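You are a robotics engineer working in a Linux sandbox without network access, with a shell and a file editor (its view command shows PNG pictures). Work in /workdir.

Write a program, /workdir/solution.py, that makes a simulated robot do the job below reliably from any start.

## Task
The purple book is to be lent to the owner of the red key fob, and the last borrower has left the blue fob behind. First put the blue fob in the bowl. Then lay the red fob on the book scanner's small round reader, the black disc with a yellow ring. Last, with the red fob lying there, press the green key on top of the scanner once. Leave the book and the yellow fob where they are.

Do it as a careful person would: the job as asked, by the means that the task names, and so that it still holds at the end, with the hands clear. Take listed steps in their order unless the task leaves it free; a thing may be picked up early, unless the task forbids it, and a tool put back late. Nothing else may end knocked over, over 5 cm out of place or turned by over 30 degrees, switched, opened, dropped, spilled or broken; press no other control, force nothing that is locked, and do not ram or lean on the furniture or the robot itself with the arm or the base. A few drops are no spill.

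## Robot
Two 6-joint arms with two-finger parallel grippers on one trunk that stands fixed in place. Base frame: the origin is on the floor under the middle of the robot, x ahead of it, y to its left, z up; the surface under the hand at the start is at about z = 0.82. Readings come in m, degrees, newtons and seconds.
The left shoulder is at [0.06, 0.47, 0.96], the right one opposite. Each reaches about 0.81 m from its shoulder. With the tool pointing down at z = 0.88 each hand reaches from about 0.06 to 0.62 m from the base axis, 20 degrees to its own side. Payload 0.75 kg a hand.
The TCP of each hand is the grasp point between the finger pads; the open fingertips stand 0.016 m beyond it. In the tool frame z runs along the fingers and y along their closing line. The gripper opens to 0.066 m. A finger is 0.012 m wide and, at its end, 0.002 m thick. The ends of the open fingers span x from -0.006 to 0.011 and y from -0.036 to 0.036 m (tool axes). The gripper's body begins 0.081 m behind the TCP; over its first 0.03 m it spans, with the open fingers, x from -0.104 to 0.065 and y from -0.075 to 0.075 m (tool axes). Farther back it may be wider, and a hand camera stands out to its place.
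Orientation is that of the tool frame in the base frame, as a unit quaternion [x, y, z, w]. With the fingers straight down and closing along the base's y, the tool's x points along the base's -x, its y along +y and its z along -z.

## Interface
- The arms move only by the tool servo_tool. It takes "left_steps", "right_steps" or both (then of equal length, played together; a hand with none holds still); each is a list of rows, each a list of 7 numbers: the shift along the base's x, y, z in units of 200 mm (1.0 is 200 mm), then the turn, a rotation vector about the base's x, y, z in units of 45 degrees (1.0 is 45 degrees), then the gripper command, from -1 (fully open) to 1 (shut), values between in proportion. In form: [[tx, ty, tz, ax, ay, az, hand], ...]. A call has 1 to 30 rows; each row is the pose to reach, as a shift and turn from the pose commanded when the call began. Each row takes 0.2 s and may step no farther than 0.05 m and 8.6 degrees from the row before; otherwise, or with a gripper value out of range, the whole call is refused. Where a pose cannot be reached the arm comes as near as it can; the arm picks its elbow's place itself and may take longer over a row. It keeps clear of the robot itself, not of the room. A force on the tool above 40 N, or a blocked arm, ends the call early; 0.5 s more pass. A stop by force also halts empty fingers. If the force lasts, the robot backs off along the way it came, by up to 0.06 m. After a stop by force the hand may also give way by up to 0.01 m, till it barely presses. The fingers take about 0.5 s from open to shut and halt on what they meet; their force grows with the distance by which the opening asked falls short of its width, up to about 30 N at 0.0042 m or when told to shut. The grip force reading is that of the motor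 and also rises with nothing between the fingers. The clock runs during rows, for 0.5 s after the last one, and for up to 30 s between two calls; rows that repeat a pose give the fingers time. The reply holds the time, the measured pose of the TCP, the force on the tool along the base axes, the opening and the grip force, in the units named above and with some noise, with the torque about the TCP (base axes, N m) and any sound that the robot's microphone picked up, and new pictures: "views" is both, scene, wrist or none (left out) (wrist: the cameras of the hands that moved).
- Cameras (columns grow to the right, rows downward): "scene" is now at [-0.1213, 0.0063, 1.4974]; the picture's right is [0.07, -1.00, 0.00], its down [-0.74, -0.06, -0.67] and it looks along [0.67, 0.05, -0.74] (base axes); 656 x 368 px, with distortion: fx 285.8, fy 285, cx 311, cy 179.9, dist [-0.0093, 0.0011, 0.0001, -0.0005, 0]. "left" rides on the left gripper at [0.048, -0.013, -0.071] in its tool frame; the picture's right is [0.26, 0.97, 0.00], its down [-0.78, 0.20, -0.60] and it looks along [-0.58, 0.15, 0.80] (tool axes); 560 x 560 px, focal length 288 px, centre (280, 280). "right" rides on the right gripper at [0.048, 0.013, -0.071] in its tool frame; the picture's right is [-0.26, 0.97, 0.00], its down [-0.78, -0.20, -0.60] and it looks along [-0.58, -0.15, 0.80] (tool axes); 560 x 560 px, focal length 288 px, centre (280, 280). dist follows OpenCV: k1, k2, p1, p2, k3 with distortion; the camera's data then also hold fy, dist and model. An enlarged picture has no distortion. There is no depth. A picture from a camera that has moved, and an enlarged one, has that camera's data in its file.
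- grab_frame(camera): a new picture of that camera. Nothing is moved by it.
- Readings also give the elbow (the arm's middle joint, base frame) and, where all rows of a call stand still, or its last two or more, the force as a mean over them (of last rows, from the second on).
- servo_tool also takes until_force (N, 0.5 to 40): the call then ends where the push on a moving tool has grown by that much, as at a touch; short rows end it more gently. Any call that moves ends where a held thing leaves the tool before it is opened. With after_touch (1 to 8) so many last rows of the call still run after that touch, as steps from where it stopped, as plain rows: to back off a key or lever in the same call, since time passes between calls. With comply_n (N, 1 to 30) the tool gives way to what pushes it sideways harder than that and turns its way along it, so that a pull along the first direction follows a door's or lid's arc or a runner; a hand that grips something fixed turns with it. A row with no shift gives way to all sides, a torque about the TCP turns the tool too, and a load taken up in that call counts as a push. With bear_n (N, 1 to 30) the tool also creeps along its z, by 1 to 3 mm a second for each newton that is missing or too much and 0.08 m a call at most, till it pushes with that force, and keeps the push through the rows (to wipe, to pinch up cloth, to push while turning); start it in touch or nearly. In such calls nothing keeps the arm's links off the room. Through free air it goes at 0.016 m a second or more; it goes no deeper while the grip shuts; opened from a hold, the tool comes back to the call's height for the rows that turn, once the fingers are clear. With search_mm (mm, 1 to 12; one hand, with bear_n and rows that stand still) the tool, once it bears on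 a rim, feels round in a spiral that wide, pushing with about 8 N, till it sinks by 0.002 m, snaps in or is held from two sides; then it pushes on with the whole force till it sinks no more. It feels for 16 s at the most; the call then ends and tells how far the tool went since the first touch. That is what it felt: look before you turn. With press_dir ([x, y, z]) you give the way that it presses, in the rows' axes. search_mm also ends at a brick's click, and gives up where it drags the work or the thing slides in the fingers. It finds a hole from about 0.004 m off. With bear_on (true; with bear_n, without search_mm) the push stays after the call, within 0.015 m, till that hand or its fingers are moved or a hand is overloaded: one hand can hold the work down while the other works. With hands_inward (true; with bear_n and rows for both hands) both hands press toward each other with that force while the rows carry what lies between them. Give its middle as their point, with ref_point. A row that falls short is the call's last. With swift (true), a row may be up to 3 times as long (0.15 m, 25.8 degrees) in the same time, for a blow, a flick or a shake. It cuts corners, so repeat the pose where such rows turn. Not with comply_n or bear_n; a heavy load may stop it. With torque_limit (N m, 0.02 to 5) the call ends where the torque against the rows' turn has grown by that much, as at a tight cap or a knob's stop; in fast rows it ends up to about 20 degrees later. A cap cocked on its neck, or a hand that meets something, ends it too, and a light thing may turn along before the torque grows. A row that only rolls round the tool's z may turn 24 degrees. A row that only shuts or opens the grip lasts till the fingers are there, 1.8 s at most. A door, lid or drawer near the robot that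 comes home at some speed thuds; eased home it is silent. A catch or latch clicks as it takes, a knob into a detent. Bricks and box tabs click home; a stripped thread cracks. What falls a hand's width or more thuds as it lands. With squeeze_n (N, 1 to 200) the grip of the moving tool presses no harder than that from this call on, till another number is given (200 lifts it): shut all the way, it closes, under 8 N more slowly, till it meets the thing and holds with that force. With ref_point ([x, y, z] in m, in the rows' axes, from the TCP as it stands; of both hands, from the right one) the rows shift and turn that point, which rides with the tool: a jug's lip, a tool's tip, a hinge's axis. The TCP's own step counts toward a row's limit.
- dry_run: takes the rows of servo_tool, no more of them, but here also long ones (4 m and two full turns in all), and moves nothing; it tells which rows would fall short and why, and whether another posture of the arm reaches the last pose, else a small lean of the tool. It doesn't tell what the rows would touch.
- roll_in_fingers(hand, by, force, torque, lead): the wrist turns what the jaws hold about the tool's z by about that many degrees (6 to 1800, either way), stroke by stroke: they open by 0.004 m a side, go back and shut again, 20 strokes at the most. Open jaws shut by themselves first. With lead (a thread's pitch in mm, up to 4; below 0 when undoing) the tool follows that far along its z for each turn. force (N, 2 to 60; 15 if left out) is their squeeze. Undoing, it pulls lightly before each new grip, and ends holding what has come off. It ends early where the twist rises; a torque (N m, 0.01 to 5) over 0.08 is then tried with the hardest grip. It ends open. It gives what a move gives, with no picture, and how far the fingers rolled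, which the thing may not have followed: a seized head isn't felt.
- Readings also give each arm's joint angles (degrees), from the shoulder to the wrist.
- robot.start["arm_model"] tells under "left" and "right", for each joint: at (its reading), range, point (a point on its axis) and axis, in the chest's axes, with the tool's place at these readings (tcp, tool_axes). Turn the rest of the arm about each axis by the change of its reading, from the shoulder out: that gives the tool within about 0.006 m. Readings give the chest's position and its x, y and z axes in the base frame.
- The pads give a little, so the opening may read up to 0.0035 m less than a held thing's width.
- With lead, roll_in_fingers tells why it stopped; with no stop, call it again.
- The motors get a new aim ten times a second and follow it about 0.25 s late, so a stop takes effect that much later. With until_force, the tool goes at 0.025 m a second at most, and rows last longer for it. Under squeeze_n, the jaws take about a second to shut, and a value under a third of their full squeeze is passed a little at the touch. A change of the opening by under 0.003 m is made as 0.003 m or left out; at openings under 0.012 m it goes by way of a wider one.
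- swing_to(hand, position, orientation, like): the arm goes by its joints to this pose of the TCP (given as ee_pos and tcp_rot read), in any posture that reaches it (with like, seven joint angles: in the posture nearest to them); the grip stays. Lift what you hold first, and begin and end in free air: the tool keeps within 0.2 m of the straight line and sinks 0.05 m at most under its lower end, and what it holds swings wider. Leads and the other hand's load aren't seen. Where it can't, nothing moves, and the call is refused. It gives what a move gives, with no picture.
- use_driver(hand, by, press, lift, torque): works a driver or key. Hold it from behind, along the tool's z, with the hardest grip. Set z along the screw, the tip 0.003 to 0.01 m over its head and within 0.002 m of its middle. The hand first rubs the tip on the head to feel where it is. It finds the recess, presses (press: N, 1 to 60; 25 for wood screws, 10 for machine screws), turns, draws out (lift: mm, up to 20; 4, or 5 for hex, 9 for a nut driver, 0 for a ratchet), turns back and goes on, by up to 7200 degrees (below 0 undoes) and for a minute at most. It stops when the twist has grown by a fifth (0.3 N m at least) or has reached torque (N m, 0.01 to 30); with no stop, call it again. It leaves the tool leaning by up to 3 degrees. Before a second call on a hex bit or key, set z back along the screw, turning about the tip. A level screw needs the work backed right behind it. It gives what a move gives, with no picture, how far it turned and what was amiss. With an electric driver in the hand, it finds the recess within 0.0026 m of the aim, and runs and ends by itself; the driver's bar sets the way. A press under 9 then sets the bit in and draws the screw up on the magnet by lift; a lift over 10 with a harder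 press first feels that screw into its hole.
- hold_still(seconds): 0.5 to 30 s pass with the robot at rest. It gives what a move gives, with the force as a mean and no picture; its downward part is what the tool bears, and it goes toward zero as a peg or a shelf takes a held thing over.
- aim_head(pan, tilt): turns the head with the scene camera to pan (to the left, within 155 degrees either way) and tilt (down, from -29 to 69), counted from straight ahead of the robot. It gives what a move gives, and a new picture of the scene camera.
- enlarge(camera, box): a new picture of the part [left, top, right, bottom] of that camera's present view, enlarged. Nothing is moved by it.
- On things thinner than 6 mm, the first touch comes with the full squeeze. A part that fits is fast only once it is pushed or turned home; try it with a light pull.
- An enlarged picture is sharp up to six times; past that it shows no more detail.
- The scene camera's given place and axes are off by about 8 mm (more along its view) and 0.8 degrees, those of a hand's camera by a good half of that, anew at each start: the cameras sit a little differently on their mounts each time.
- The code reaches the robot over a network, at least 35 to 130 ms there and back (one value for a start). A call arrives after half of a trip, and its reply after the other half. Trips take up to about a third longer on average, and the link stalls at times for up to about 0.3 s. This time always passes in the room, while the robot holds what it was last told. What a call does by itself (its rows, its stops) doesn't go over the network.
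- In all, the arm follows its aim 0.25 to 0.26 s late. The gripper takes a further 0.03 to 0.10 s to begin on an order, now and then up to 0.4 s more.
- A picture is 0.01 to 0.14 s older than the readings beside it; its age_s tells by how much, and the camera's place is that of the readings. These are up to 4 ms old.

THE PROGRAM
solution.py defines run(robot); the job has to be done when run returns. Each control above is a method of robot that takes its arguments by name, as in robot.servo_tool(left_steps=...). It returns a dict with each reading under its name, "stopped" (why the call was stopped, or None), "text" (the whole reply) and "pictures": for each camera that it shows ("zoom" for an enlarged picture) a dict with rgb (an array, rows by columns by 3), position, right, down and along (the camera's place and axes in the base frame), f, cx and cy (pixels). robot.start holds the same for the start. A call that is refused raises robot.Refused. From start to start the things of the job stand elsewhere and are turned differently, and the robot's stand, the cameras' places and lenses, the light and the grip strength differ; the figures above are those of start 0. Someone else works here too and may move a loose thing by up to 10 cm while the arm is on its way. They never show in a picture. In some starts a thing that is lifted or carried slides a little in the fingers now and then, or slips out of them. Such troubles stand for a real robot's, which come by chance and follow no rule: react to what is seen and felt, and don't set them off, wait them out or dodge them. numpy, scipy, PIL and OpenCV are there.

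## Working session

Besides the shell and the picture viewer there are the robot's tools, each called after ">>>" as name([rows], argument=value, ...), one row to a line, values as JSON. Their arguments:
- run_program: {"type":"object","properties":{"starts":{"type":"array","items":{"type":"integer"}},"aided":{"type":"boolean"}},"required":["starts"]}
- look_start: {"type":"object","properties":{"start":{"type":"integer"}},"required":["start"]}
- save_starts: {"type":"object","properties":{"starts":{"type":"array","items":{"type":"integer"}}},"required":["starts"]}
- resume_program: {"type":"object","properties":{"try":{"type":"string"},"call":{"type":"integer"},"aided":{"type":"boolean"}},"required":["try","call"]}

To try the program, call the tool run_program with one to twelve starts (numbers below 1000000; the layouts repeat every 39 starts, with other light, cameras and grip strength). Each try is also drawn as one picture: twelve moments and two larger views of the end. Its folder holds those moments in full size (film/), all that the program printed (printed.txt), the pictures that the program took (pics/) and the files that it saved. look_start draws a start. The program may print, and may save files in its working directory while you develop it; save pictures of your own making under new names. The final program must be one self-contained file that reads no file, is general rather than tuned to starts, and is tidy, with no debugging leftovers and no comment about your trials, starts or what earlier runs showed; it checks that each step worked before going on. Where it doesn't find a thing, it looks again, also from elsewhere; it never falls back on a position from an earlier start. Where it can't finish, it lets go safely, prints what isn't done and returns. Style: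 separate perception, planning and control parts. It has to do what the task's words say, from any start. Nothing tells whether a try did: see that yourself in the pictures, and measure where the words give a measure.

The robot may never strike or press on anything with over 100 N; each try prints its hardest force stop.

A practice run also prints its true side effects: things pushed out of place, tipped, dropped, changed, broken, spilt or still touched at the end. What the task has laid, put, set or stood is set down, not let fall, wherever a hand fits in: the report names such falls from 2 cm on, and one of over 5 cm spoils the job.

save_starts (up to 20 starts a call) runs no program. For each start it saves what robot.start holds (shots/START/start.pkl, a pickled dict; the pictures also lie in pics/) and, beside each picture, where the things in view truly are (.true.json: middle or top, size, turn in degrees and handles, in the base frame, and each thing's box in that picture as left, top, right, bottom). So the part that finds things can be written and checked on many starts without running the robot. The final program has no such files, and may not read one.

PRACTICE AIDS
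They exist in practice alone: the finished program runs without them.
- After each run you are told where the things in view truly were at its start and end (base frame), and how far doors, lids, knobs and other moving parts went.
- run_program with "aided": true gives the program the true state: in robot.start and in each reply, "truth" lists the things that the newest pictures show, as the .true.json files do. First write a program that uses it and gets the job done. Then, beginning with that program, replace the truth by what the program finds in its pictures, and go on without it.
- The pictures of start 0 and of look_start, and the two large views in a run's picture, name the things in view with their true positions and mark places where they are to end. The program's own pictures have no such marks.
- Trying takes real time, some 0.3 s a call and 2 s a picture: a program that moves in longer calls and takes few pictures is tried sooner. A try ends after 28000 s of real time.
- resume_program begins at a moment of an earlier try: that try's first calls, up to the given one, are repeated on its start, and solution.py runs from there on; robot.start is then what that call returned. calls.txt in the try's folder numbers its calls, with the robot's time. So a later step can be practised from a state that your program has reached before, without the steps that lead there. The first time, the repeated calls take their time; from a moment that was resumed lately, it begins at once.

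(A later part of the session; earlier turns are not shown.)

```bash
cd /workdir; cat dev/p2_planning.py; cat dev/p3_arm.py
```

```text
# -------------------------------------------------------------------- planning

SHOULDER = {"left": np.array([0.06, 0.47, 0.96]), "right": np.array([0.06, -0.47, 0.96])}
MIRROR = {"left": -1, "right": 1}
UPPER_ARM, FOREARM, HAND, ELBOW_CRANK = 0.3059, 0.3000, 0.1998, 11.23
JOINT_LOW = np.array([-170, -100, 24, -150, 18, -168])
JOINT_HIGH = np.array([170, 66, 172, 150, 120, 168])


def forward_kinematics(side, joints):
    """Place and rotation of the TCP."""
    waist, shoulder, elbow, forearm_roll, wrist, hand_roll = joints
    plane = about_z(MIRROR[side] * waist)
    upper, fore = plane @ about_y(shoulder + ELBOW_CRANK), plane @ about_y(shoulder + elbow)
    tool = fore @ about_z(MIRROR[side] * forearm_roll) @ about_y(wrist) @ about_z(MIRROR[side] * hand_roll)
    return SHOULDER[side] + UPPER_ARM * upper[:, 2] + FOREARM * fore[:, 2] + HAND * tool[:, 2], tool


def inverse_kinematics(side, tcp, rotation):
    """Elbow-up joint angles for a pose of the TCP, or None beyond the arm's reach."""
    wrist = tcp - HAND * rotation[:, 2] - SHOULDER[side]
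    cos_bend = (wrist @ wrist - UPPER_ARM ** 2 - FOREARM ** 2) / (2 * UPPER_ARM * FOREARM)
    if abs(cos_bend) >= 1:
        return None
    bend = np.arccos(cos_bend)
    upper = (np.arctan2(np.hypot(wrist[0], wrist[1]), wrist[2])
             - np.arctan2(FOREARM * np.sin(bend), UPPER_ARM + FOREARM * cos_bend))
    local = (about_z(bearing(wrist)) @ about_y(np.degrees(upper + bend))).T @ rotation
    return np.array([MIRROR[side] * bearing(wrist),
                     np.degrees(upper) - ELBOW_CRANK,
                     np.degrees(bend) + ELBOW_CRANK,
                     MIRROR[side] * bearing(local[:, 2]),
                     np.degrees(np.arccos(np.clip(local[2, 2], -1, 1))),
                     MIRROR[side] * bearing([-local[2, 0], local[2, 1]])])


def leaning(heading, lean):
    """Fingers down and leaning toward a heading, closing level, with the camera on top."""
    return about_z(heading) @ about_y(180 - lean) @ about_z(180)


TIP = np.array([TIP_BACK_X, 0.0, TIP_Z])   # between the lowest corners of the leaning fingertips


def joints_for(side, tip, rotation):
    return inverse_kinematics(side, tip - rotation @ TIP, rotation)


def tip_pose(side, joints):
    tcp, rotation = forward_kinematics(side, joints)
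    return tcp + rotation @ TIP, rotation


def within_limits(joints):
    return joints is not None and bool(np.all((joints > JOINT_LOW) & (joints < JOINT_HIGH)))


def straight_path(side, start, goal):
    """Joint angles that take the fingertips along a straight line while the hand turns."""
    (tip_a, rotation_a), (tip_b, rotation_b) = tip_pose(side, start), tip_pose(side, goal)
    count = int(max(np.linalg.norm(tip_b - tip_a) / 0.025, np.max(abs(goal - start)) / 6)) + 1
    path = []
    for share in np.arange(1, count + 1) / count:
        joints = start + share * (goal - start)
        tip, rotation = tip_pose(side, joints)
        on_line = joints_for(side, tip_a + share * (tip_b - tip_a), rotation)
        if on_line is not None and np.max(abs(on_line - joints)) < 30 and abs(on_line[5]) < 172:
            joints = on_line
        path.append(joints)
    return path


def box_points(xs, ys, zs):
    ticks = [np.linspace(a, b, int(abs(b - a) / 0.012) + 2) for a, b in (xs, ys, zs)]
    return np.stack(np.meshgrid(*ticks), axis=-1).reshape(-1, 3)


HAND_BODY = np.vstack([box_points((-0.024, 0.024), (-0.075, 0.075), (-0.081, -0.110)),   # rail
                       box_points((-0.104, -0.055), (-0.023, 0.023), (-0.092, -0.130)),  # housing
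                       box_points((0.036, 0.062), (-0.025, 0.025), (-0.058, -0.081))])   # camera


def finger_points(opening):
    """Points on the edges of both fingers (tool frame)."""
    points = []
    for back in (0.0, 0.006, 0.014, 0.025, 0.040, 0.055, 0.070, 0.085):
        for x in (TIP_BACK_X - 0.21 * back, TIP_FRONT_X + 0.28 * min(back, 0.06)):
            for y in (opening / 2, opening / 2 + 0.002 + 0.3 * back):
                points += [[x, y, TIP_Z - back], [x, -y, TIP_Z - back]]
    return np.array(points)


class Desk:
    """What is known of the things on the desk, as a map of heights."""

    def __init__(self):
        self.things = {}

    def top(self, shape):
        return self.things[shape].top

    def shift(self, offset):
        for sighting in self.things.values():
            sighting.top = sighting.top + [offset[0], offset[1], 0]

    def in_scanner_axes(self, points):
        turn = bearing(self.top(GREEN_KEY) - self.top(RING)) - bearing(KEY_FROM_READER)
        return (points - self.top(RING)) @ about_z(turn)

    def height(self, points, margin, ignore=()):
        """Height of whatever stands within a margin of the points."""
        heights = np.full(len(points), DESK_Z)
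        x, y, _ = self.in_scanner_axes(points).T
        for x0, x1, y0, y1, top in SCANNER_BLOCKS:
            inside = (x > x0 - margin) & (x < x1 + margin) & (y > y0 - margin) & (y < y1 + margin)
            heights[inside] = np.maximum(heights[inside], DESK_Z + top)
        for shape, sighting in self.things.items():
            if shape in ignore or shape is GREEN_KEY:
                continue
            away = np.hypot(*(points - sighting.top)[:, :2].T)
            radius = READER_RADIUS if shape is RING else shape.long + 0.002
            top = np.full(len(points), sighting.top[2])
            if shape is BOWL:
                wall = ramp(away + margin, BOWL_FLOOR_RADIUS, BOWL.long - 0.002) ** 1.6
                top = BOWL_FLOOR_Z + wall * (BOWL_RIM_Z - BOWL_FLOOR_Z)
            heights = np.where(away < radius + margin, np.maximum(heights, top), heights)
        return heights

    def support_under(self, place):
        """Height of the surface that a fob at this place lies on."""
        return self.height(place[None], 0.0, ignore=(BLUE_FOB, RED_FOB, YELLOW_FOB))[0]

    def in_bowl(self, place):
        return apart(place, self.top(BOWL)) < BOWL.long - 0.015

    def crowding(self, tip, rotation, opening, ignore=()):
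        """How near the hand comes to things: 0 when it has room, 1 or more when it would touch."""
        fingers = tip + (finger_points(opening) - TIP) @ rotation.T
        body = tip + (HAND_BODY - TIP) @ rotation.T
        crowding = 0.0
        for margin, weight in ((0.001, 1.0), (0.006, 0.3), (0.012, 0.1)):
            depth = max(np.max(self.height(fingers, margin, ignore) - fingers[:, 2]) - 0.002,
                        np.max(self.height(body, 1.5 * margin, ignore) - body[:, 2]) + margin)
            if depth > 0:
                crowding += weight * (1 + depth / 0.02)
        return crowding

    def path_is_clear(self, side, path, opening, laden):
        hand = np.vstack([finger_points(opening), HAND_BODY])
        if laden:
            hand = np.vstack([hand, TIP + box_points((-0.02, 0.025), (-0.02, 0.02), (-0.01, 0.01))])
        for joints in path:
            tcp, rotation = forward_kinematics(side, joints)
            points = tcp + hand @ rotation.T
            if np.min(points[:, 2] - self.height(points, 0.025)) < 0.018:
                return False
        return True


@dataclass
class Approach:
    """How the hand comes straight down onto a place."""
    heading: float
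    lean: float
    opening: float
    cost: float
    crowding: float

    @property
    def rotation(self):
        return leaning(self.heading, self.lean)


def posture_cost(side, tip, rotation, rise, present):
    """How awkward a straight way down onto a place is for the arm, or None if out of reach."""
    low, high = joints_for(side, tip, rotation), joints_for(side, tip + rise * UP, rotation)
    if not (within_limits(low) and within_limits(high)) or abs(low[5] - high[5]) > 60:
        return None
    stretched = max(0.0, 62 - min(low[2], high[2])) / 20
    straight_wrist = max(0.0, 35 - low[4]) / 15
    return stretched ** 2 + straight_wrist ** 2 + abs(high[5] - present[5]) / 300


def best_approach(side, desk, place_for, options, rise, present, ignore=()):
    """The cheapest of the options (heading, lean, opening, cost) that the arm can reach."""
    reachable = []
    for heading, lean, opening, cost in options:
        posture = posture_cost(side, place_for(heading), leaning(heading, lean), rise, present)
        if posture is not None:
            reachable.append(Approach(heading, lean, opening, cost + posture, 0.0))
    best = None
    for approach in sorted(reachable, key=lambda a: a.cost):
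        if best is not None and approach.cost >= best.cost:
            break
        approach.crowding = desk.crowding(place_for(approach.heading), approach.rotation,
                                          approach.opening, ignore)
        approach.cost += 6 * approach.crowding
        if best is None or approach.cost < best.cost:
            best = approach
    return best


HOVER = 0.09            # height over a surface from which the hand takes its first look
GRIP_AHEAD = 0.004      # the fob's middle lies this far ahead of the fingertips' low corners
LEANS = range(10, 50, 5)
HEADINGS = range(-180, 180, 5)


def ahead(heading, distance):
    return about_z(heading)[:, 0] * distance


def fob_width(fob, heading):
    """Width of a fob between fingers that lean toward a heading."""
    turn = np.radians(heading - fob.yaw)
    return 2 * np.hypot(RED_FOB.short * np.cos(turn), RED_FOB.long * np.sin(turn))


def grip_point(fob, heading):
    return fob.top - FOB_HEIGHT * UP - ahead(heading, GRIP_AHEAD)


def plan_grip(side, desk, shape, present, wanted_lean):
    """Grip a fob across one of its axes, the short one if possible."""
    fob = desk.things[shape]
    options = []
    for quarter in range(4):
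        for skew in range(-20, 21, 5):
            heading = fob.yaw + 90 * quarter + skew
            for lean in LEANS:
                for gap in (0.010, 0.005):
                    cost = (1.2 * (quarter % 2) + (skew / 15) ** 2 + ((lean - wanted_lean) / 12) ** 2
                            + (0.010 - gap) * 200)
                    opening = min(fob_width(fob, heading) + 2 * gap, 0.060)
                    options.append((heading, lean, opening, cost))
    return best_approach(side, desk, lambda heading: grip_point(fob, heading), options,
                         HOVER, present, ignore=(shape,))


def plan_release(side, desk, place, present, opening, wanted_lean, lean_tolerance, rise, ignore):
    """Set a held fob down with its underside's middle at a place."""
    options = [(heading, lean, opening, ((lean - wanted_lean) / lean_tolerance) ** 2)
               for heading in HEADINGS for lean in LEANS]
    return best_approach(side, desk, lambda heading: place - ahead(heading, GRIP_AHEAD), options,
                         rise, present, ignore)


# --------------------------------------------------------------------- control


class Stopped(Exception):
    """A move ended before its last row."""


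class Arm:
    """Moves one soft arm by its joint angles, making up for their sag and friction."""

    FRICTION = np.array([0.15, 1.0, 0.5, 0.8, 0.25, 0.8])   # how far each joint trails its command

    def __init__(self, robot, side):
        self.robot, self.side = robot, side
        self.reading = robot.start
        self.command = self.joints
        self.sag = np.zeros(6)
        self.opening = FULL_OPENING
        self.mount_error = np.zeros(3)
        self.brightest = robot.start["pictures"][side]["rgb"].max(axis=2).astype(np.float32)

    def read(self, name):
        return self.reading[f"{self.side}_{name}"]

    @property
    def tcp(self):
        return np.array(self.read("ee_pos"))

    @property
    def rotation(self):
        return Rotation.from_quat(self.read("tcp_rot")).as_matrix()

    @property
    def tip(self):
        return self.tcp + self.rotation @ TIP

    @property
    def joints(self):
        joints = inverse_kinematics(self.side, self.tcp, self.rotation)
        return np.delete(self.read("joint angles"), 2) if joints is None else joints

    def send(self, commands, **options):
        """Play commanded joint angles as rows of the servo."""
        dense = []
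        for last, joints in zip([self.command] + commands, commands):
            (a, turn_a), (b, turn_b) = (forward_kinematics(self.side, q) for q in (last, joints))
            turn = np.degrees(Rotation.from_matrix(turn_b @ turn_a.T).magnitude())
            count = int(max(np.linalg.norm(b - a) / 0.04, turn / 7.5)) + 1
            dense += [last + (joints - last) * (k + 1) / count for k in range(count)]
        grip = float(np.clip(1 - 2 * self.opening / FULL_OPENING, -1, 1))
        for first in range(0, len(dense), 22):
            origin, start = forward_kinematics(self.side, self.command)
            part, rows = dense[first:first + 22], []
            for joints in part:
                tcp, rotation = forward_kinematics(self.side, joints)
                turn = Rotation.from_matrix(rotation @ start.T).as_rotvec(degrees=True)
                rows.append(((tcp - origin) / 0.2).tolist() + (turn / 45).tolist() + [grip])
            self.reading = self.robot.servo_tool(**{f"{self.side}_steps": rows}, **options)
            if self.reading["stopped"]:
                self.command = self.joints - self.sag
                raise Stopped(self.reading["stopped"])
            self.command = part[-1]

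    def follow(self, path, **options):
        """Go through joint angles, commanding each joint ahead by what it will trail."""
        reached, way = self.joints, np.zeros(6)
        command, commands = self.command, []
        for goal in path:
            moving = abs(goal - reached) > 0.08
            way = np.where(moving, np.sign(goal - reached), way)
            reached = np.where(moving, goal, reached)
            command = np.where(moving, goal - self.sag + way * self.FRICTION, command)
            commands.append(command)
        self.send(commands + commands[-1:], **options)
        self.sag = np.where(way != 0, self.joints - self.command + way * self.FRICTION, self.sag)

    def move(self, tip, rotation, tolerance=0.01):
        """Take the fingertips straight to a place, and correct till they are there."""
        goal = joints_for(self.side, tip, rotation)
        if goal is None:
            raise Trouble(f"the {self.side} hand cannot reach {np.round(tip, 3)}")
        self.follow(straight_path(self.side, self.joints, goal))
        for _ in range(4):
            if np.linalg.norm(self.tip - tip) < tolerance:
                break
            self.follow([goal])

    def set_fingers(self, opening):
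        self.opening = opening
        self.send([self.command] * 4)

    def look(self):
        """A picture from the hand's camera, at its calibrated place."""
        self.send([self.command], views="wrist")
        return View(self.reading["pictures"][self.side], self.rotation @ self.mount_error)

    def calibrate_camera(self):
        """Refine the camera's place from the open fingers; each new background helps."""
        self.mount_error = np.zeros(3)
        view = self.look()
        self.brightest = np.maximum(self.brightest, view.rgb.max(axis=2))
        self.mount_error, contrast = camera_mount_error(
            view, self.tcp, self.rotation, self.read("width"), self.brightest)
        return contrast
```

```bash
cd /workdir; cat dev/x1.py; cat dev/harness.py; cat dev/mont.py; ls runs/006_start0 runs/006_start0/pics
```

```text
def run(robot):
    L,R=Arm(robot,'left'),Arm(robot,'right')
    L.move(np.array([0.30,0.42,1.10]),leaning(20,20));print(L.calibrate_camera(),L.mount_error)
    R.move(np.array([0.32,-0.42,1.10]),leaning(-30,20));print(R.calibrate_camera(),R.mount_error)
    fob=Sighting(np.array([0.44,-0.11,0.844]),0,1);ring=None
    def see(z=False):
        nonlocal fob
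        v=R.look();s=find(v,BLUE_FOB,fob.top[2],fob.top,0.05)[0];g=find(v,RING,fob.top[2]-0.009,fob.top,0.05)
        print('SEE',s,'rel',(s.top-R.tip)*1e3,[((x.top-R.tip)*1e3,x.support) for x in g]);fob=s
        if z:
            c=v.project(s.top);robot.enlarge(camera='right',box=[int(c[0]-80),int(c[1]-80),int(c[0]+80),int(c[1]+80)])
    B=leaning(0,20)
    R.move(grip_point(fob,0)+0.14*UP,B);print(R.calibrate_camera(),R.mount_error);see()
    R.move(grip_point(fob,0)+0.09*UP,B,0.003);see()
    R.opening=0.052
    R.move(grip_point(fob,0)+0.035*UP,B,0.002);see(True)
    R.move(grip_point(fob,0)+0.015*UP,B,0.001);see()
    g=grip_point(fob,0)
    for h in (0.008,0.004,0.002,0.0,-0.002,-0.004,-0.006):
        print('goal',g+h*UP);R.move(g+h*UP,B);see()
    R.set_fingers(0);R.look()
    R.move(R.tip+0.03*UP,B);R.look()
    R.move(R.tip+0.08*UP,B)
    B=leaning(-10,20);p=np.array([0.465,-0.243,0.8265])
    R.move(p+0.13*UP,B,0.003);v=R.look();print(find(v,BOWL,0.888,p,0.1))
    R.move(p+0.03*UP,B,0.003);R.look()
    R.move(p+0.0*UP,B,0.003);R.look()
    R.set_fingers(R.read('width')+0.01);R.look()
    R.move(p+0.13*UP,B,0.003);R.set_fingers(0.066);R.look()
    fob=Sighting(np.array([0.304,-0.169,0.829]),51,1);B=leaning(-39,20)
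    R.move(grip_point(fob,-39)+0.13*UP,B)
    for h in (0.09,0.035,0.012):
        R.move(grip_point(fob,-39)+h*UP,B,0.002);v=R.look();fob=find(v,RED_FOB,0.829,fob.top,0.05)[0];print(fob,(fob.top-R.tip)*1e3);R.opening=0.06
    c=v.project(fob.top);robot.enlarge(camera='right',box=[int(c[0]-80),int(c[1]-80),int(c[0]+80),int(c[1]+80)])
    g=grip_point(fob,-39)
    for h in (0.004,0.001,-0.002,-0.004):
        print('goal',g+h*UP);R.move(g+h*UP,B);v=R.look();print([((s.top-R.tip)*1e3,s.support) for s in find(v,RED_FOB,0.829,fob.top,0.05)])
    R.set_fingers(0);R.look()
    R.move(R.tip+0.08*UP,B);R.look()
    B=leaning(0,20);p=np.array([0.44,-0.11,0.835])
    for h in (0.07,0.03,0.012):
        R.move(p+h*UP-ahead(0,0.004),B,0.002);v=R.look();s=find(v,RING,0.835,p,0.05);print(s,find(v,RED_FOB,R.tip[2]+0.009,R.tip,0.03))
        if s: p=s[0].top
    R.move(p-ahead(0,0.004),B);R.set_fingers(R.read('width')+0.012);R.move(p+0.1*UP,B);R.set_fingers(0.066);R.look()
    R.move(np.array([0.32,-0.42,1.10]),leaning(-30,20))
    k=np.array([0.533,0.06,0.94]);B=leaning(-25,40)
    L.move(k+0.08*UP,B,0.003);print(L.calibrate_camera(),L.mount_error)
    for h in (0.06,0.025,0.012):
        L.move(k+h*UP,B,0.002);s=find(L.look(),GREEN_KEY,0.94,k,0.05);print(s);k=s[0].top
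    L.set_fingers(0)
    L.move(k+0.006*UP,B,0.001);L.look()
    robot.aim_head(pan=3,tilt=42)
    for i in range(9):
        p,Rm=forward_kinematics('left',L.command);L.send([inverse_kinematics('left',p-0.003*UP,Rm)]);L.look()
    robot.enlarge(camera='scene',box=[250,110,370,210])
    L.move(k+0.06*UP,B);L.set_fingers(0.066);L.look()
    robot.enlarge(camera='scene',box=[250,110,370,210])

# ===== development harness =====
import pickle as _pk
np.set_printoptions(suppress=True,precision=4,linewidth=220)
_LOG=[]
class _Spy:
    def __init__(s,r): s._r=r;s.start=r.start;s.Refused=r.Refused
    def __getattr__(s,n):
        f=getattr(s._r,n)
        def g(**k):
            r=f(**k);r2=dict(r);r2['call']=n;_LOG.append(r2)
            ex=[l for l in r['text'].split('\n') if not l.startswith(('left_','right_','chest','head','clock')) and 'joints allow' not in l and 'times; it has' not in l]
            if ex or r.get('stopped'): print('   !!',len(_LOG),n,r.get('stopped'),ex)
            return r
        return g
_send=Arm.send
def _s(self,commands,**o):
    try: _send(self,commands,**o)
    finally:
        _LOG[-1]['cmd']=(self.side,self.command.copy(),self.joints,self.sag.copy())
        if 'views' not in o: print('  ',len(_LOG),self.side[0],self.reading['clock'],'tip',self.tip,'q',np.round(self.joints).astype(int),'dq',np.round(self.joints-self.command,1),'F',self.read('contact_force'),'w',self.read('width'),self.read('finger_force'))
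Arm.send=_s
_look=Arm.look
def _l(self):
    v=_look(self);_LOG[-1]['mount']=self.mount_error.copy();return v
Arm.look=_l
_run=run
def run(robot):
    try: _run(_Spy(robot))
    finally: _pk.dump(_LOG,open('log.pkl','wb'))
import sys
from PIL import Image, ImageDraw
def mont(files,out,cols=3,size=None):
    ims=[Image.open(f).convert('RGB') for f in files]
    if size: ims=[i.resize((size,int(i.height*size/i.width)),Image.LANCZOS) for i in ims]
    w=max(i.width for i in ims);h=max(i.height for i in ims)
    m=Image.new('RGB',(w*cols,h*((len(ims)+cols-1)//cols)))
    for k,(i,f) in enumerate(zip(ims,files)):
        ImageDraw.Draw(i).text((3,3),'/'.join(f.split('/')[-3:]),fill=(255,0,255))
        m.paste(i,(k%cols*w,k//cols*h))
    m.save(out)
if __name__=='__main__':
    mont(sys.argv[4:],sys.argv[1],int(sys.argv[2]),int(sys.argv[3]) or None)
runs/006_start0:
calls.txt
film
film.png
log.pkl
pics
printed.txt
solution.py

runs/006_start0/pics:
000_left.json
000_left.png
000_right.json
000_right.png
000_scene.json
000_scene.png
004_left.json
004_left.png
008_right.json
008_right.png
012_right.json
012_right.png
013_right.json
013_right.png
015_right.json
015_right.png
018_right.json
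018_right.png
019_zoom.json
019_zoom.png
021_right.json
021_right.png
024_right.json
024_right.png
026_right.json
026_right.png
028_right.json
028_right.png
031_right.json
031_right.png
033_right.json
033_right.png
035_right.json
035_right.png
038_right.json
038_right.png
040_right.json
040_right.png
044_right.json
044_right.png
052_right.json
052_right.png
056_right.json
056_right.png
058_right.json
058_right.png
061_right.json
061_right.png
069_right.json
069_right.png
074_right.json
074_right.png
078_right.json
078_right.png
081_right.json
081_right.png
082_zoom.json
082_zoom.png
084_right.json
084_right.png
087_right.json
087_right.png
089_right.json
089_right.png
091_right.json
091_right.png
094_right.json
094_right.png
096_right.json
096_right.png
101_right.json
101_right.png
108_right.json
108_right.png
113_right.json
113_right.png
119_right.json
119_right.png
127_left.json
127_left.png
134_left.json
134_left.png
141_left.json
141_left.png
145_left.json
145_left.png
153_left.json
153_left.png
154_scene.json
154_scene.png
156_left.json
156_left.png
158_left.json
158_left.png
160_left.json
160_left.png
162_left.json
162_left.png
164_left.json
164_left.png
167_left.json
167_left.png
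169_left.json
169_left.png
171_left.json
171_left.png
173_left.json
173_left.png
174_zoom.json
174_zoom.png
178_left.json
178_left.png
179_zoom.json
179_zoom.png
```

```bash
cd /workdir; tail -60 runs/006_start0/printed.txt | cut -c1-230; tail -45 runs/006_start0/calls.txt | cut -c1-200; python3 dev/mont.py /tmp/m.png 4 420 runs/006_start0/pics/{145_left,153_left,162_left,173_left,178_left,174_zoom,179_zoom,154_scene}.png
```

```text
   77 r 92.9 tip [ 0.292  -0.1679  0.8178] q [ 63  21 111 -23  55 -64] dq [-0.2 -1.5 -1.2  0.6  1.8 -1.8] F [5.0, 11.7, 19.5] w 0.0437 30.1
   79 r 95.2 tip [ 0.2883 -0.1706  0.8894] q [ 63  14 105 -20  69 -68] dq [-0.6  1.7 -0.3  1.2  1.8 -1.2] F [0.5, -1.5, -9.3] w 0.0437 29.8
   81 r 98.7 tip [ 0.4348 -0.1086  0.9028] q [  50   27   82  -18   60 -122] dq [ 0.2  0.2 -0.5  0.3  2.7 -0.3] F [-13.2, -15.4, -0.9] w 0.0437 30.1
   82 r 99.7 tip [ 0.4365 -0.1115  0.9005] q [  50   27   82  -18   60 -123] dq [ 0.1  2.6 -1.5  0.3  2.7 -0.4] F [12.2, 16.7, -1.8] w 0.0437 29.9
   83 r 100.6 tip [ 0.4352 -0.1105  0.9045] q [  50   26   82  -17   60 -122] dq [-0.4  2.5 -1.3  0.7  2.6 -1.2] F [10.4, 11.2, -4.4] w 0.0437 29.5
[Sighting(top=array([ 0.4354, -0.1092,  0.8481]), yaw=np.float64(111.99131360369013), support=0.5)] [Sighting(top=array([ 0.443 , -0.1109,  0.9126]), yaw=np.float64(83.04609395938347), support=0.8611111111111112)]
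   85 r 102.6 tip [ 0.4338 -0.1111  0.8834] q [  50   27   86  -20   55 -120] dq [-0.3 -0.2 -0.9  0.5  2.3 -0.7] F [2.6, 3.6, 6.8] w 0.0437 30.5
   86 r 103.5 tip [ 0.4281 -0.1076  0.8767] q [  50   28   85  -17   56 -123] dq [-0.1 -0.2 -0.1  0.5  2.1 -0.9] F [-12.1, -15.5, -2.0] w 0.0437 29.5
   87 r 104.5 tip [ 0.4342 -0.1099  0.8799] q [  50   28   85  -20   56 -119] dq [-0.2  1.9 -1.3  0.6  2.8 -0.7] F [10.5, 10.5, -0.4] w 0.0437 29.6
   88 r 105.4 tip [ 0.429  -0.1074  0.8755] q [  50   28   85  -17   55 -122] dq [ 0.   1.8 -0.9  0.1  2.1 -0.1] F [11.5, 16.6, -0.8] w 0.0437 29.3
   89 r 106.4 tip [ 0.4345 -0.1101  0.8802] q [  50   28   85  -20   56 -120] dq [-0.2  1.9 -0.2  0.5  1.9 -0.6] F [-2.8, -4.4, -7.0] w 0.0437 29.4
[Sighting(top=array([ 0.4338, -0.111 ,  0.8362]), yaw=np.float64(115.41082650467021), support=0.5277777777777778)] [Sighting(top=array([ 0.4417, -0.1103,  0.8891]), yaw=np.float64(81.13973476585356), support=0.8333333333333334)]
   91 r 108.6 tip [ 0.4279 -0.1106  0.8471] q [  50   30   88  -20   51 -119] dq [-0.1  0.  -1.3  0.7  2.7 -0.7] F [3.3, 2.1, 5.3] w 0.0437 29.8
   92 r 109.5 tip [ 0.4288 -0.1106  0.8461] q [  50   30   88  -20   51 -119] dq [ 0.1  2.1 -1.1  0.9  2.4 -1. ] F [11.2, 15.3, -3.7] w 0.0437 29.2
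   93 r 110.5 tip [ 0.4303 -0.1119  0.8472] q [  50   30   88  -20   51 -118] dq [ 0.   2.2 -0.1  0.9  1.9 -0.7] F [-1.2, -0.7, -9.1] w 0.0437 29.4
[Sighting(top=array([ 0.4354, -0.1137,  0.8341]), yaw=np.float64(167.6410648296255), support=0.7777777777777778)] [Sighting(top=array([ 0.4381, -0.1126,  0.8567]), yaw=np.float64(82.49003486451467), support=0.8472222222222222)]
   95 r 112.2 tip [ 0.4334 -0.113   0.8372] q [  50   31   88  -20   49 -119] dq [-0.1  0.1 -1.5  1.3  2.6 -1.2] F [2.7, 3.7, 6.6] w 0.0437 29.6
   96 r 113.8 tip [ 0.4338 -0.1143  0.8363] q [  50   31   89  -21   49 -118] dq [-0.   0.2 -1.3  0.7  2.5 -0.8] F [-2.1, -1.8, 4.0] w 0.0556 0.1
   97 r 115.5 tip [ 0.4341 -0.1127  0.9303] q [  50   25   79  -17   64 -125] dq [ 0.   2.7 -1.  -0.   2.6 -0.1] F [-0.3, -1.6, -9.5] w 0.0556 0.1
   98 r 117.1 tip [ 0.4347 -0.1116  0.9327] q [  50   25   79  -16   64 -125] dq [ 0.   2.6 -1.1  0.   2.5 -0.2] F [8.1, 9.5, -2.3] w 0.0656 0.0
   100 r 121.6 tip [ 0.3211 -0.4195  1.1037] q [  23  -27  107  -16   86 -128] dq [-0.2  2.  -1.   0.2  1.7 -0.5] F [1.6, 1.4, -9.4] w 0.0656 0.0
   101 l 125.9 tip [0.525  0.055  1.0108] q [  46   29   64  -15   52 -153] dq [ 0.3  0.  -0.7 -0.7  3.2  0.4] F [-14.2, 14.9, -5.2] w 0.0659 0.0
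   102 l 126.9 tip [0.5371 0.0635 1.017 ] q [  45   29   63  -18   51 -154] dq [ 0.4  2.3 -0.4 -0.3  2.9  0.4] F [0.3, -1.6, -6.1] w 0.0659 0.0
   103 l 127.8 tip [0.5302 0.0576 1.0217] q [  45   28   63  -15   51 -154] dq [ 0.1  2.  -0.4 -0.8  2.3  0.2] F [5.7, -5.8, -4.3] w 0.0659 0.1
   104 l 128.8 tip [0.5338 0.0616 1.0236] q [  45   28   63  -18   52 -153] dq [ 0.2 -0.3 -0.4 -0.3  2.5 -0.1] F [-3.5, 4.3, 2.8] w 0.0659 0.1
   105 l 129.7 tip [0.5314 0.0575 1.0185] q [  45   29   63  -16   51 -155] dq [ 0.5 -0.1 -0.4 -1.   2.7  0.7] F [-9.0, 7.8, -1.0] w 0.0659 0.1
0.5922474265098572 [-0.0062 -0.001   0.012 ]
   107 l 131.8 tip [0.5347 0.0626 0.9988] q [  45   29   66  -18   48 -151] dq [ 0.4 -0.1 -1.2 -0.2  2.7  0.1] F [1.7, -2.1, 5.6] w 0.0659 0.0
   108 l 132.7 tip [0.533  0.0581 0.9994] q [  45   29   66  -17   48 -153] dq [ 0.4  0.2 -0.7 -1.1  2.7  0.6] F [-16.5, 16.7, -6.0] w 0.0659 0.0
   109 l 133.7 tip [0.535  0.0623 0.9964] q [  45   29   66  -18   48 -152] dq [ 0.3  2.3 -1.7 -0.1  2.8 -0.4] F [15.2, -17.2, 3.4] w 0.0659 0.0
   110 l 134.6 tip [0.5306 0.0585 0.9947] q [  45   29   67  -16   48 -153] dq [ 0.1  2.6 -1.5 -0.5  2.9  0.2] F [9.7, -8.8, -1.9] w 0.0659 0.2
   111 l 135.6 tip [0.5363 0.0615 1.0023] q [  45   29   66  -19   48 -151] dq [ 0.2  2.8 -1.2 -0.   3.1 -0.3] F [3.5, -1.9, -7.0] w 0.0659 0.0
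[Sighting(top=array([0.5328, 0.0621, 0.9382]), yaw=np.float64(-169.9053518581438), support=1.0)]
   113 l 137.7 tip [0.5305 0.0667 0.9619] q [  45   29   73  -20   42 -150] dq [ 0.3  0.1 -1.  -0.1  2.9 -0.2] F [4.8, -5.3, 6.3] w 0.0659 0.0
   114 l 138.7 tip [0.5306 0.0589 0.9672] q [  45   29   72  -18   42 -150] dq [ 0.1 -0.3 -0.1 -0.8  2.8  0.7] F [-14.7, 15.6, -3.5] w 0.0659 0.0
   115 l 139.6 tip [0.5348 0.0661 0.9615] q [  45   30   72  -20   42 -149] dq [ 0.3 -0.1 -1.1 -0.1  2.8 -0.1] F [3.5, -3.3, 5.9] w 0.0659 0.0
   116 l 140.6 tip [0.5307 0.0581 0.9617] q [  45   30   72  -18   41 -151] dq [ 0.   2.  -1.  -0.4  2.6  0.2] F [16.0, -16.5, 0.6] w 0.0659 0.1
   117 l 141.5 tip [0.5343 0.0637 0.9637] q [  45   30   72  -21   42 -148] dq [ 0.2  2.  -0.  -0.7  2.3  0.5] F [1.9, 0.3, -7.9] w 0.0659 0.1
[Sighting(top=array([0.5322, 0.0609, 0.9378]), yaw=np.float64(-174.84054712666153), support=1.0)]
   119 l 143.5 tip [0.5274 0.0584 0.9532] q [  45   30   74  -19   40 -150] dq [ 0.3 -0.6 -0.8 -0.7  2.9  0.5] F [2.3, -3.9, 5.4] w 0.0659 0.0
   120 l 144.4 tip [0.5342 0.0614 0.9495] q [  45   31   74  -21   39 -147] dq [ 0.4 -0.5  0.3 -0.2  2.5 -0. ] F [-14.7, 14.7, -1.1] w 0.0659 0.1
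   121 l 145.3 tip [0.5313 0.0596 0.9498] q [  45   31   73  -19   40 -150] dq [ 0.3  1.7 -0.2 -0.5  2.5  0.1] F [-2.8, 2.4, -7.7] w 0.0659 0.1
[Sighting(top=array([0.5323, 0.0607, 0.9382]), yaw=np.float64(-170.24979504705362), support=0.9861111111111112)]
   123 l 147.9 tip [0.532  0.0604 0.9516] q [  45   31   73  -19   41 -150] dq [ 0.2  1.7 -0.6 -0.3  3.   0.1] F [-0.6, 2.8, -6.1] w 0.0 23.1
   124 l 148.9 tip [0.5334 0.0617 0.9428] q [  45   31   74  -22   39 -147] dq [ 0.1 -0.2 -1.1  0.2  2.9 -0.6] F [-2.4, 3.6, 2.3] w 0.0 23.2
   125 l 149.8 tip [0.5301 0.059  0.9429] q [  45   31   74  -20   39 -149] dq [ 0.2  2.  -0.3 -0.6  2.8  0.2] F [-1.8, 1.9, -8.9] w 0.0 22.6
   126 l 150.8 tip [0.5341 0.0624 0.9434] q [  45   31   74  -22   39 -147] dq [ 0.3  2.1 -1.2  0.1  3.2 -0.5] F [17.1, -16.2, -0.1] w 0.0 23.1
   127 l 151.7 tip [0.5312 0.0599 0.9436] q [  45   31   74  -20   39 -148] dq [ 0.4  2.1 -0.2 -0.7  2.7  0.7] F [0.8, -0.9, -7.9] w 0.0 22.8
   128 l 152.7 tip [0.5342 0.0623 0.9462] q [  45   31   74  -21   39 -147] dq [ 0.3  2.  -0.3  0.2  2.8 -0.2] F [2.9, -1.3, -5.8] w 0.0 23.6
   131 l 155.3 tip [0.5357 0.0616 0.9487] q [  45   31   74  -22   39 -147] dq [ 0.2  1.7 -0.8  0.3  2.9 -0.7] F [9.4, -9.2, -1.2] w 0.0 23.2
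   133 l 156.8 tip [0.5363 0.0608 0.9494] q [  45   31   74  -22   38 -147] dq [ 0.3  1.6 -1.1  0.2  3.  -0.5] F [14.4, -14.3, 1.9] w 0.0 23.3
   135 l 158.3 tip [0.5364 0.0612 0.9471] q [  45   31   74  -22   38 -147] dq [ 0.2  1.4 -0.9  0.3  2.8 -0.6] F [14.2, -14.0, 1.4] w 0.0 23.1
   137 l 159.8 tip [0.5369 0.0608 0.9476] q [  45   31   75  -23   37 -146] dq [ 0.3  1.2 -1.   0.1  2.8 -0.4] F [10.2, -13.1, 2.4] w 0.0 22.9
   139 l 161.3 tip [0.537  0.0611 0.9466] q [  45   31   75  -23   37 -146] dq [ 0.3  1.1 -1.2  0.2  3.1 -0.5] F [10.7, -11.0, 3.2] w 0.0 23.4
   141 l 162.8 tip [0.5364 0.0613 0.9448] q [  45   30   75  -23   36 -145] dq [ 0.3  0.8 -0.8  0.   2.7 -0.3] F [11.1, -10.6, 3.5] w 0.0 22.8
   143 l 164.4 tip [0.5365 0.0614 0.9433] q [  45   30   76  -23   36 -145] dq [ 0.2  0.7 -0.9  0.4  2.8 -0.8] F [8.5, -9.5, 3.4] w 0.0 23.5
   145 l 165.9 tip [0.5365 0.0616 0.9422] q [  45   30   76  -24   35 -145] dq [ 0.2  0.4 -0.7  0.2  2.7 -0.4] F [8.1, -8.1, 3.5] w 0.0 23.0
   147 l 167.4 tip [0.5361 0.0617 0.9399] q [  45   30   77  -24   35 -144] dq [ 0.3  0.3 -0.5  0.1  2.5 -0.5] F [9.5, -10.2, 4.4] w 0.0 23.6
   150 l 169.8 tip [0.5292 0.0574 0.997 ] q [  45   29   67  -17   47 -153] dq [ 0.2  2.1 -0.1 -0.6  2.6  0.6] F [-2.2, 1.3, -8.5] w 0.0 23.4
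   151 l 171.5 tip [0.5294 0.057  0.9987] q [  46   29   67  -17   47 -153] dq [ 0.3  2.  -0.3 -0.8  2.6  0.5] F [3.3, -2.6, -5.4] w 0.0659 0.0
109 133.7 s servo_tool
110 134.6 s servo_tool
111 135.6 s servo_tool
112 136.3 s servo_tool
113 137.7 s servo_tool
114 138.7 s servo_tool
115 139.6 s servo_tool
116 140.6 s servo_tool
117 141.5 s servo_tool
118 142.2 s servo_tool
119 143.5 s servo_tool
120 144.4 s servo_tool
121 145.3 s servo_tool
122 146.1 s servo_tool
123 147.9 s servo_tool
124 148.9 s servo_tool
125 149.8 s servo_tool
126 150.8 s servo_tool
127 151.7 s servo_tool
128 152.7 s servo_tool
129 153.4 s servo_tool
130 154.5 s aim_head
131 155.3 s servo_tool
132 156.0 s servo_tool
133 156.8 s servo_tool
134 157.6 s servo_tool
135 158.3 s servo_tool
136 159.1 s servo_tool
137 159.8 s servo_tool
138 160.6 s servo_tool
139 161.3 s servo_tool
140 162.1 s servo_tool
141 162.8 s servo_tool
142 163.6 s servo_tool
143 164.4 s servo_tool
144 165.1 s servo_tool
145 165.9 s servo_tool
146 166.6 s servo_tool
147 167.4 s servo_tool
148 168.1 s servo_tool
149 168.2 s enlarge
150 169.8 s servo_tool
151 171.5 s servo_tool
152 172.2 s servo_tool
153 172.3 s enlarge
```

View /tmp/m.png

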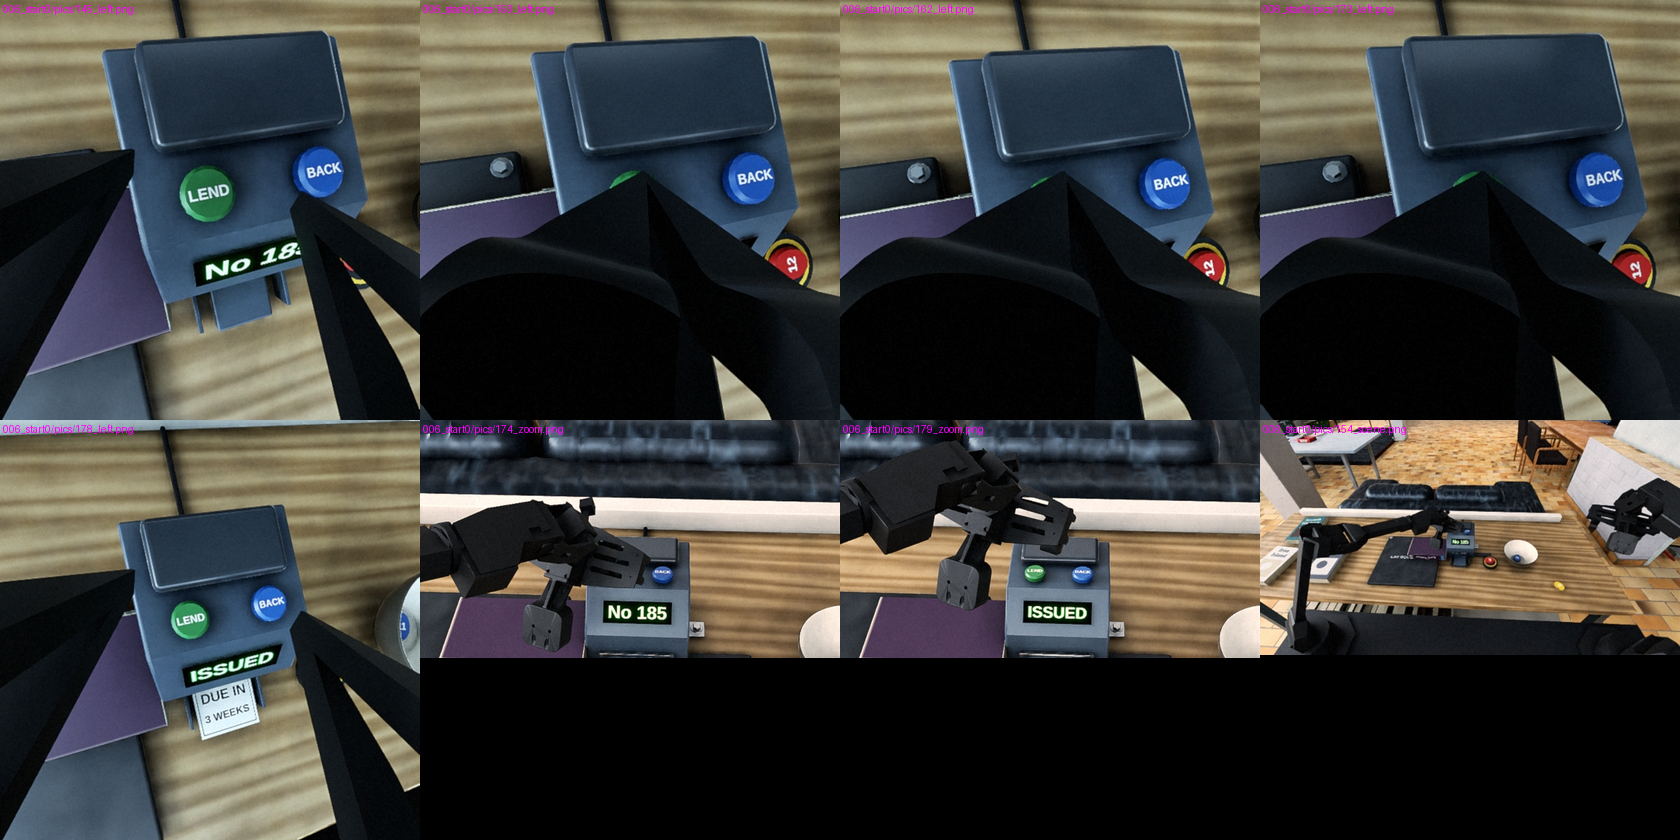

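```bash
cd /workdir; cat > solution.py <<'EOF'
import numpy as np
def show(r,tag):
    ex=[l for l in r['text'].split('\n') if not l.startswith(('left_','right_','chest','head','clock'))]
    print(tag,r['clock'],r['left_ee_pos'],r['left_contact_force'],r['stopped'],ex)
    if 'truth' in r: print('   ',[t for t in r['truth'] if 'key' in str(t.get('name'))][:3] if isinstance(r['truth'],list) else r['truth'])
def run(robot):
    show(robot.hold_still(seconds=3),'hold')
    robot.enlarge(camera='scene',box=[250,110,370,210])
    for i in range(8):
        r=robot.servo_tool(left_steps=[[0,0,-0.003/0.2,0,0,0,1]]*2);show(r,'down%d'%i)
        robot.enlarge(camera='scene',box=[250,110,370,210])
    r=robot.servo_tool(left_steps=[[0,0,0.03/0.2,0,0,0,1],[0,0,0.06/0.2,0,0,0,1],[0,0,0.09/0.2,0,0,0,1]]);show(r,'up')
    robot.enlarge(camera='scene',box=[250,110,370,210])
EOF
```

```text
(no output)
```

>>> resume_program(try="006_start0", call=148, aided=true)

```text
start 0: the program ran to its end; ended at 181 s after 20 calls; force stops 0; side effects: none; picture: runs/007_start0/film.png
truly, at the start (base frame, m): library fob middle [0.44, -0.11, 0.839], turned -90.0 degrees; cereal bowl middle [0.465, -0.243, 0.854], turned 149.0 degrees; library fob middle [0.304, -0.169, 0.824], turned -39.0 degrees; book scanner fob reader top [0.44, -0.11, 0.835], turned -90.0 degrees; book scanner lend key middle [0.533, 0.06, 0.936], slid to -0.0 (shut 0.0, open 0.004); book scanner return key middle [0.533, 0.0, 0.936], slid to -0.0 (shut 0.0, open 0.004); book middle [0.498, 0.185, 0.851], turned 90.0 degrees; library fob middle [0.33, -0.39, 0.824], turned -50.0 degrees
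truly, at the end (base frame, m): library fob middle [0.47, -0.24, 0.832], turned -104.0 degrees; cereal bowl middle [0.464, -0.243, 0.854], turned 148.0 degrees; library fob middle [0.444, -0.108, 0.839], turned -2.0 degrees; book scanner fob reader top [0.44, -0.11, 0.835], turned -90.0 degrees; book scanner lend key middle [0.533, 0.06, 0.936], slid to -0.0 (shut 0.0, open 0.004); book scanner return key middle [0.533, 0.0, 0.936], slid to -0.0 (shut 0.0, open 0.004); book middle [0.498, 0.185, 0.851], turned 90.0 degrees; library fob middle [0.33, -0.39, 0.824], turned -50.0 degrees
truly, parts that move: book scanner lend key slides from 0 (shut) to 4 (open) mm: -0 at the start, -0 to 4 on the way, -0 at the end; book scanner return key slides from 0 (shut) to 4 (open) mm: -0 at the start, -0 to -0 on the way, -0 at the end
, 0.0652, 0.9503] [3.8, -4.4, 7.8] None ["left joints allow a turn about the tool's z of: [30.0, -310.0]"]
    [{'name': 'book scanner lend key', 'centre': [0.533, 0.06, 0.931], 'handles': [[0.533, 0.06, 0.936]], 'moves': 'slides', 'axis': [0.0, 0.0, -1.0], 'now': 0.004, 'shut_open': [0.0, 0.004]}, {'name': 'book scanner return key', 'centre': [0.533, 0.0, 0.936], 'handles': [[0.533, 0.0, 0.94]], 'moves': 'slides', 'axis': [0.0, 0.0, -1.0], 'now': -0.0, 'shut_open': [0.0, 0.004]}]
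down5 177.7 [0.5292, 0.0648, 0.95] [2.4, -3.5, 10.1] None ["left joints allow a turn about the tool's z of: [30.0, -310.0]"]
    [{'name': 'book scanner lend key', 'centre': [0.533, 0.06, 0.931], 'handles': [[0.533, 0.06, 0.936]], 'moves': 'slides', 'axis': [0.0, 0.0, -1.0], 'now': 0.004, 'shut_open': [0.0, 0.004]}, {'name': 'book scanner return key', 'centre': [0.533, 0.0, 0.936], 'handles': [[0.533, 0.0, 0.94]], 'moves': 'slides', 'axis': [0.0, 0.0, -1.0], 'now': -0.0, 'shut_open': [0.0, 0.004]}]
down6 178.7 [0.5295, 0.0645, 0.95] [2.3, -4.7, 11.4] None ["left joints allow a turn about the tool's z of: [30.0, -310.0]"]
    [{'name': 'book scanner lend key', 'centre': [0.533, 0.06, 0.931], 'handles': [[0.533, 0.06, 0.936]], 'moves': 'slides', 'axis': [0.0, 0.0, -1.0], 'now': 0.004, 'shut_open': [0.0, 0.004]}, {'name': 'book scanner return key', 'centre': [0.533, 0.0, 0.936], 'handles': [[0.533, 0.0, 0.94]], 'moves': 'slides', 'axis': [0.0, 0.0, -1.0], 'now': -0.0, 'shut_open': [0.0, 0.004]}]
down7 179.7 [0.5298, 0.0643, 0.9498] [1.7, -2.8, 12.7] None ["left joints allow a turn about the tool's z of: [30.0, -310.0]"]
    [{'name': 'book scanner lend key', 'centre': [0.533, 0.06, 0.931], 'handles': [[0.533, 0.06, 0.936]], 'moves': 'slides', 'axis': [0.0, 0.0, -1.0], 'now': 0.004, 'shut_open': [0.0, 0.004]}, {'name': 'book scanner return key', 'centre': [0.533, 0.0, 0.936], 'handles': [[0.533, 0.0, 0.94]], 'moves': 'slides', 'axis': [0.0, 0.0, -1.0], 'now': -0.0, 'shut_open': [0.0, 0.004]}]
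up 180.8 [0.5294, 0.065, 0.9957] [-0.8, 0.7, -9.1] None ["left joints allow a turn about the tool's z of: [20.0, -320.0]"]
    [{'name': 'book scanner lend key', 'centre': [0.533, 0.06, 0.936], 'handles': [[0.533, 0.06, 0.94]], 'moves': 'slides', 'axis': [0.0, 0.0, -1.0], 'now': -0.0, 'shut_open': [0.0, 0.004]}, {'name': 'book scanner return key', 'centre': [0.533, 0.0, 0.936], 'handles': [[0.533, 0.0, 0.94]], 'moves': 'slides', 'axis': [0.0, 0.0, -1.0], 'now': -0.0, 'shut_open': [0.0, 0.004]}]
```

```bash
cd /workdir; cut -c1-260 runs/007_start0/printed.txt; ls runs/007_start0/pics | grep png; python3 dev/mont.py /tmp/m.png 4 400 runs/007_start0/pics/*zoom.png
```

```text
hold 171.7 [0.5278, 0.0658, 0.953] [6.5, -5.9, 2.4] None []
    [{'name': 'book scanner lend key', 'centre': [0.533, 0.06, 0.934], 'handles': [[0.533, 0.06, 0.939]], 'moves': 'slides', 'axis': [0.0, 0.0, -1.0], 'now': 0.0015, 'shut_open': [0.0, 0.004]}, {'name': 'book scanner return key', 'centre': [0.533, 0.0, 0.936],
down0 172.7 [0.5278, 0.0657, 0.9526] [8.3, -9.3, 5.2] None ["left joints allow a turn about the tool's z of: [30.0, -320.0]"]
    [{'name': 'book scanner lend key', 'centre': [0.533, 0.06, 0.934], 'handles': [[0.533, 0.06, 0.938]], 'moves': 'slides', 'axis': [0.0, 0.0, -1.0], 'now': 0.0019, 'shut_open': [0.0, 0.004]}, {'name': 'book scanner return key', 'centre': [0.533, 0.0, 0.936],
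down1 173.7 [0.528, 0.0656, 0.9522] [7.2, -8.2, 5.5] None ["left joints allow a turn about the tool's z of: [30.0, -320.0]"]
    [{'name': 'book scanner lend key', 'centre': [0.533, 0.06, 0.933], 'handles': [[0.533, 0.06, 0.938]], 'moves': 'slides', 'axis': [0.0, 0.0, -1.0], 'now': 0.0022, 'shut_open': [0.0, 0.004]}, {'name': 'book scanner return key', 'centre': [0.533, 0.0, 0.936],
down2 174.7 [0.5284, 0.0655, 0.9517] [5.8, -6.6, 6.4] None ["left joints allow a turn about the tool's z of: [30.0, -320.0]", 'heard: click']
    [{'name': 'book scanner lend key', 'centre': [0.533, 0.06, 0.933], 'handles': [[0.533, 0.06, 0.937]], 'moves': 'slides', 'axis': [0.0, 0.0, -1.0], 'now': 0.0027, 'shut_open': [0.0, 0.004]}, {'name': 'book scanner return key', 'centre': [0.533, 0.0, 0.936],
down3 175.7 [0.5283, 0.0655, 0.9503] [5.4, -5.2, 7.2] None ["left joints allow a turn about the tool's z of: [30.0, -310.0]"]
    [{'name': 'book scanner lend key', 'centre': [0.533, 0.06, 0.932], 'handles': [[0.533, 0.06, 0.936]], 'moves': 'slides', 'axis': [0.0, 0.0, -1.0], 'now': 0.004, 'shut_open': [0.0, 0.004]}, {'name': 'book scanner return key', 'centre': [0.533, 0.0, 0.936], 
down4 176.7 [0.5287, 0.0652, 0.9503] [3.8, -4.4, 7.8] None ["left joints allow a turn about the tool's z of: [30.0, -310.0]"]
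    [{'name': 'book scanner lend key', 'centre': [0.533, 0.06, 0.931], 'handles': [[0.533, 0.06, 0.936]], 'moves': 'slides', 'axis': [0.0, 0.0, -1.0], 'now': 0.004, 'shut_open': [0.0, 0.004]}, {'name': 'book scanner return key', 'centre': [0.533, 0.0, 0.936], 
down5 177.7 [0.5292, 0.0648, 0.95] [2.4, -3.5, 10.1] None ["left joints allow a turn about the tool's z of: [30.0, -310.0]"]
    [{'name': 'book scanner lend key', 'centre': [0.533, 0.06, 0.931], 'handles': [[0.533, 0.06, 0.936]], 'moves': 'slides', 'axis': [0.0, 0.0, -1.0], 'now': 0.004, 'shut_open': [0.0, 0.004]}, {'name': 'book scanner return key', 'centre': [0.533, 0.0, 0.936], 
down6 178.7 [0.5295, 0.0645, 0.95] [2.3, -4.7, 11.4] None ["left joints allow a turn about the tool's z of: [30.0, -310.0]"]
    [{'name': 'book scanner lend key', 'centre': [0.533, 0.06, 0.931], 'handles': [[0.533, 0.06, 0.936]], 'moves': 'slides', 'axis': [0.0, 0.0, -1.0], 'now': 0.004, 'shut_open': [0.0, 0.004]}, {'name': 'book scanner return key', 'centre': [0.533, 0.0, 0.936], 
down7 179.7 [0.5298, 0.0643, 0.9498] [1.7, -2.8, 12.7] None ["left joints allow a turn about the tool's z of: [30.0, -310.0]"]
    [{'name': 'book scanner lend key', 'centre': [0.533, 0.06, 0.931], 'handles': [[0.533, 0.06, 0.936]], 'moves': 'slides', 'axis': [0.0, 0.0, -1.0], 'now': 0.004, 'shut_open': [0.0, 0.004]}, {'name': 'book scanner return key', 'centre': [0.533, 0.0, 0.936], 
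up 180.8 [0.5294, 0.065, 0.9957] [-0.8, 0.7, -9.1] None ["left joints allow a turn about the tool's z of: [20.0, -320.0]"]
    [{'name': 'book scanner lend key', 'centre': [0.533, 0.06, 0.936], 'handles': [[0.533, 0.06, 0.94]], 'moves': 'slides', 'axis': [0.0, 0.0, -1.0], 'now': -0.0, 'shut_open': [0.0, 0.004]}, {'name': 'book scanner return key', 'centre': [0.533, 0.0, 0.936], 'h
175_left.png
177_zoom.png
179_zoom.png
181_zoom.png
184_zoom.png
186_zoom.png
188_zoom.png
190_zoom.png
192_zoom.png
194_zoom.png
196_zoom.png
```

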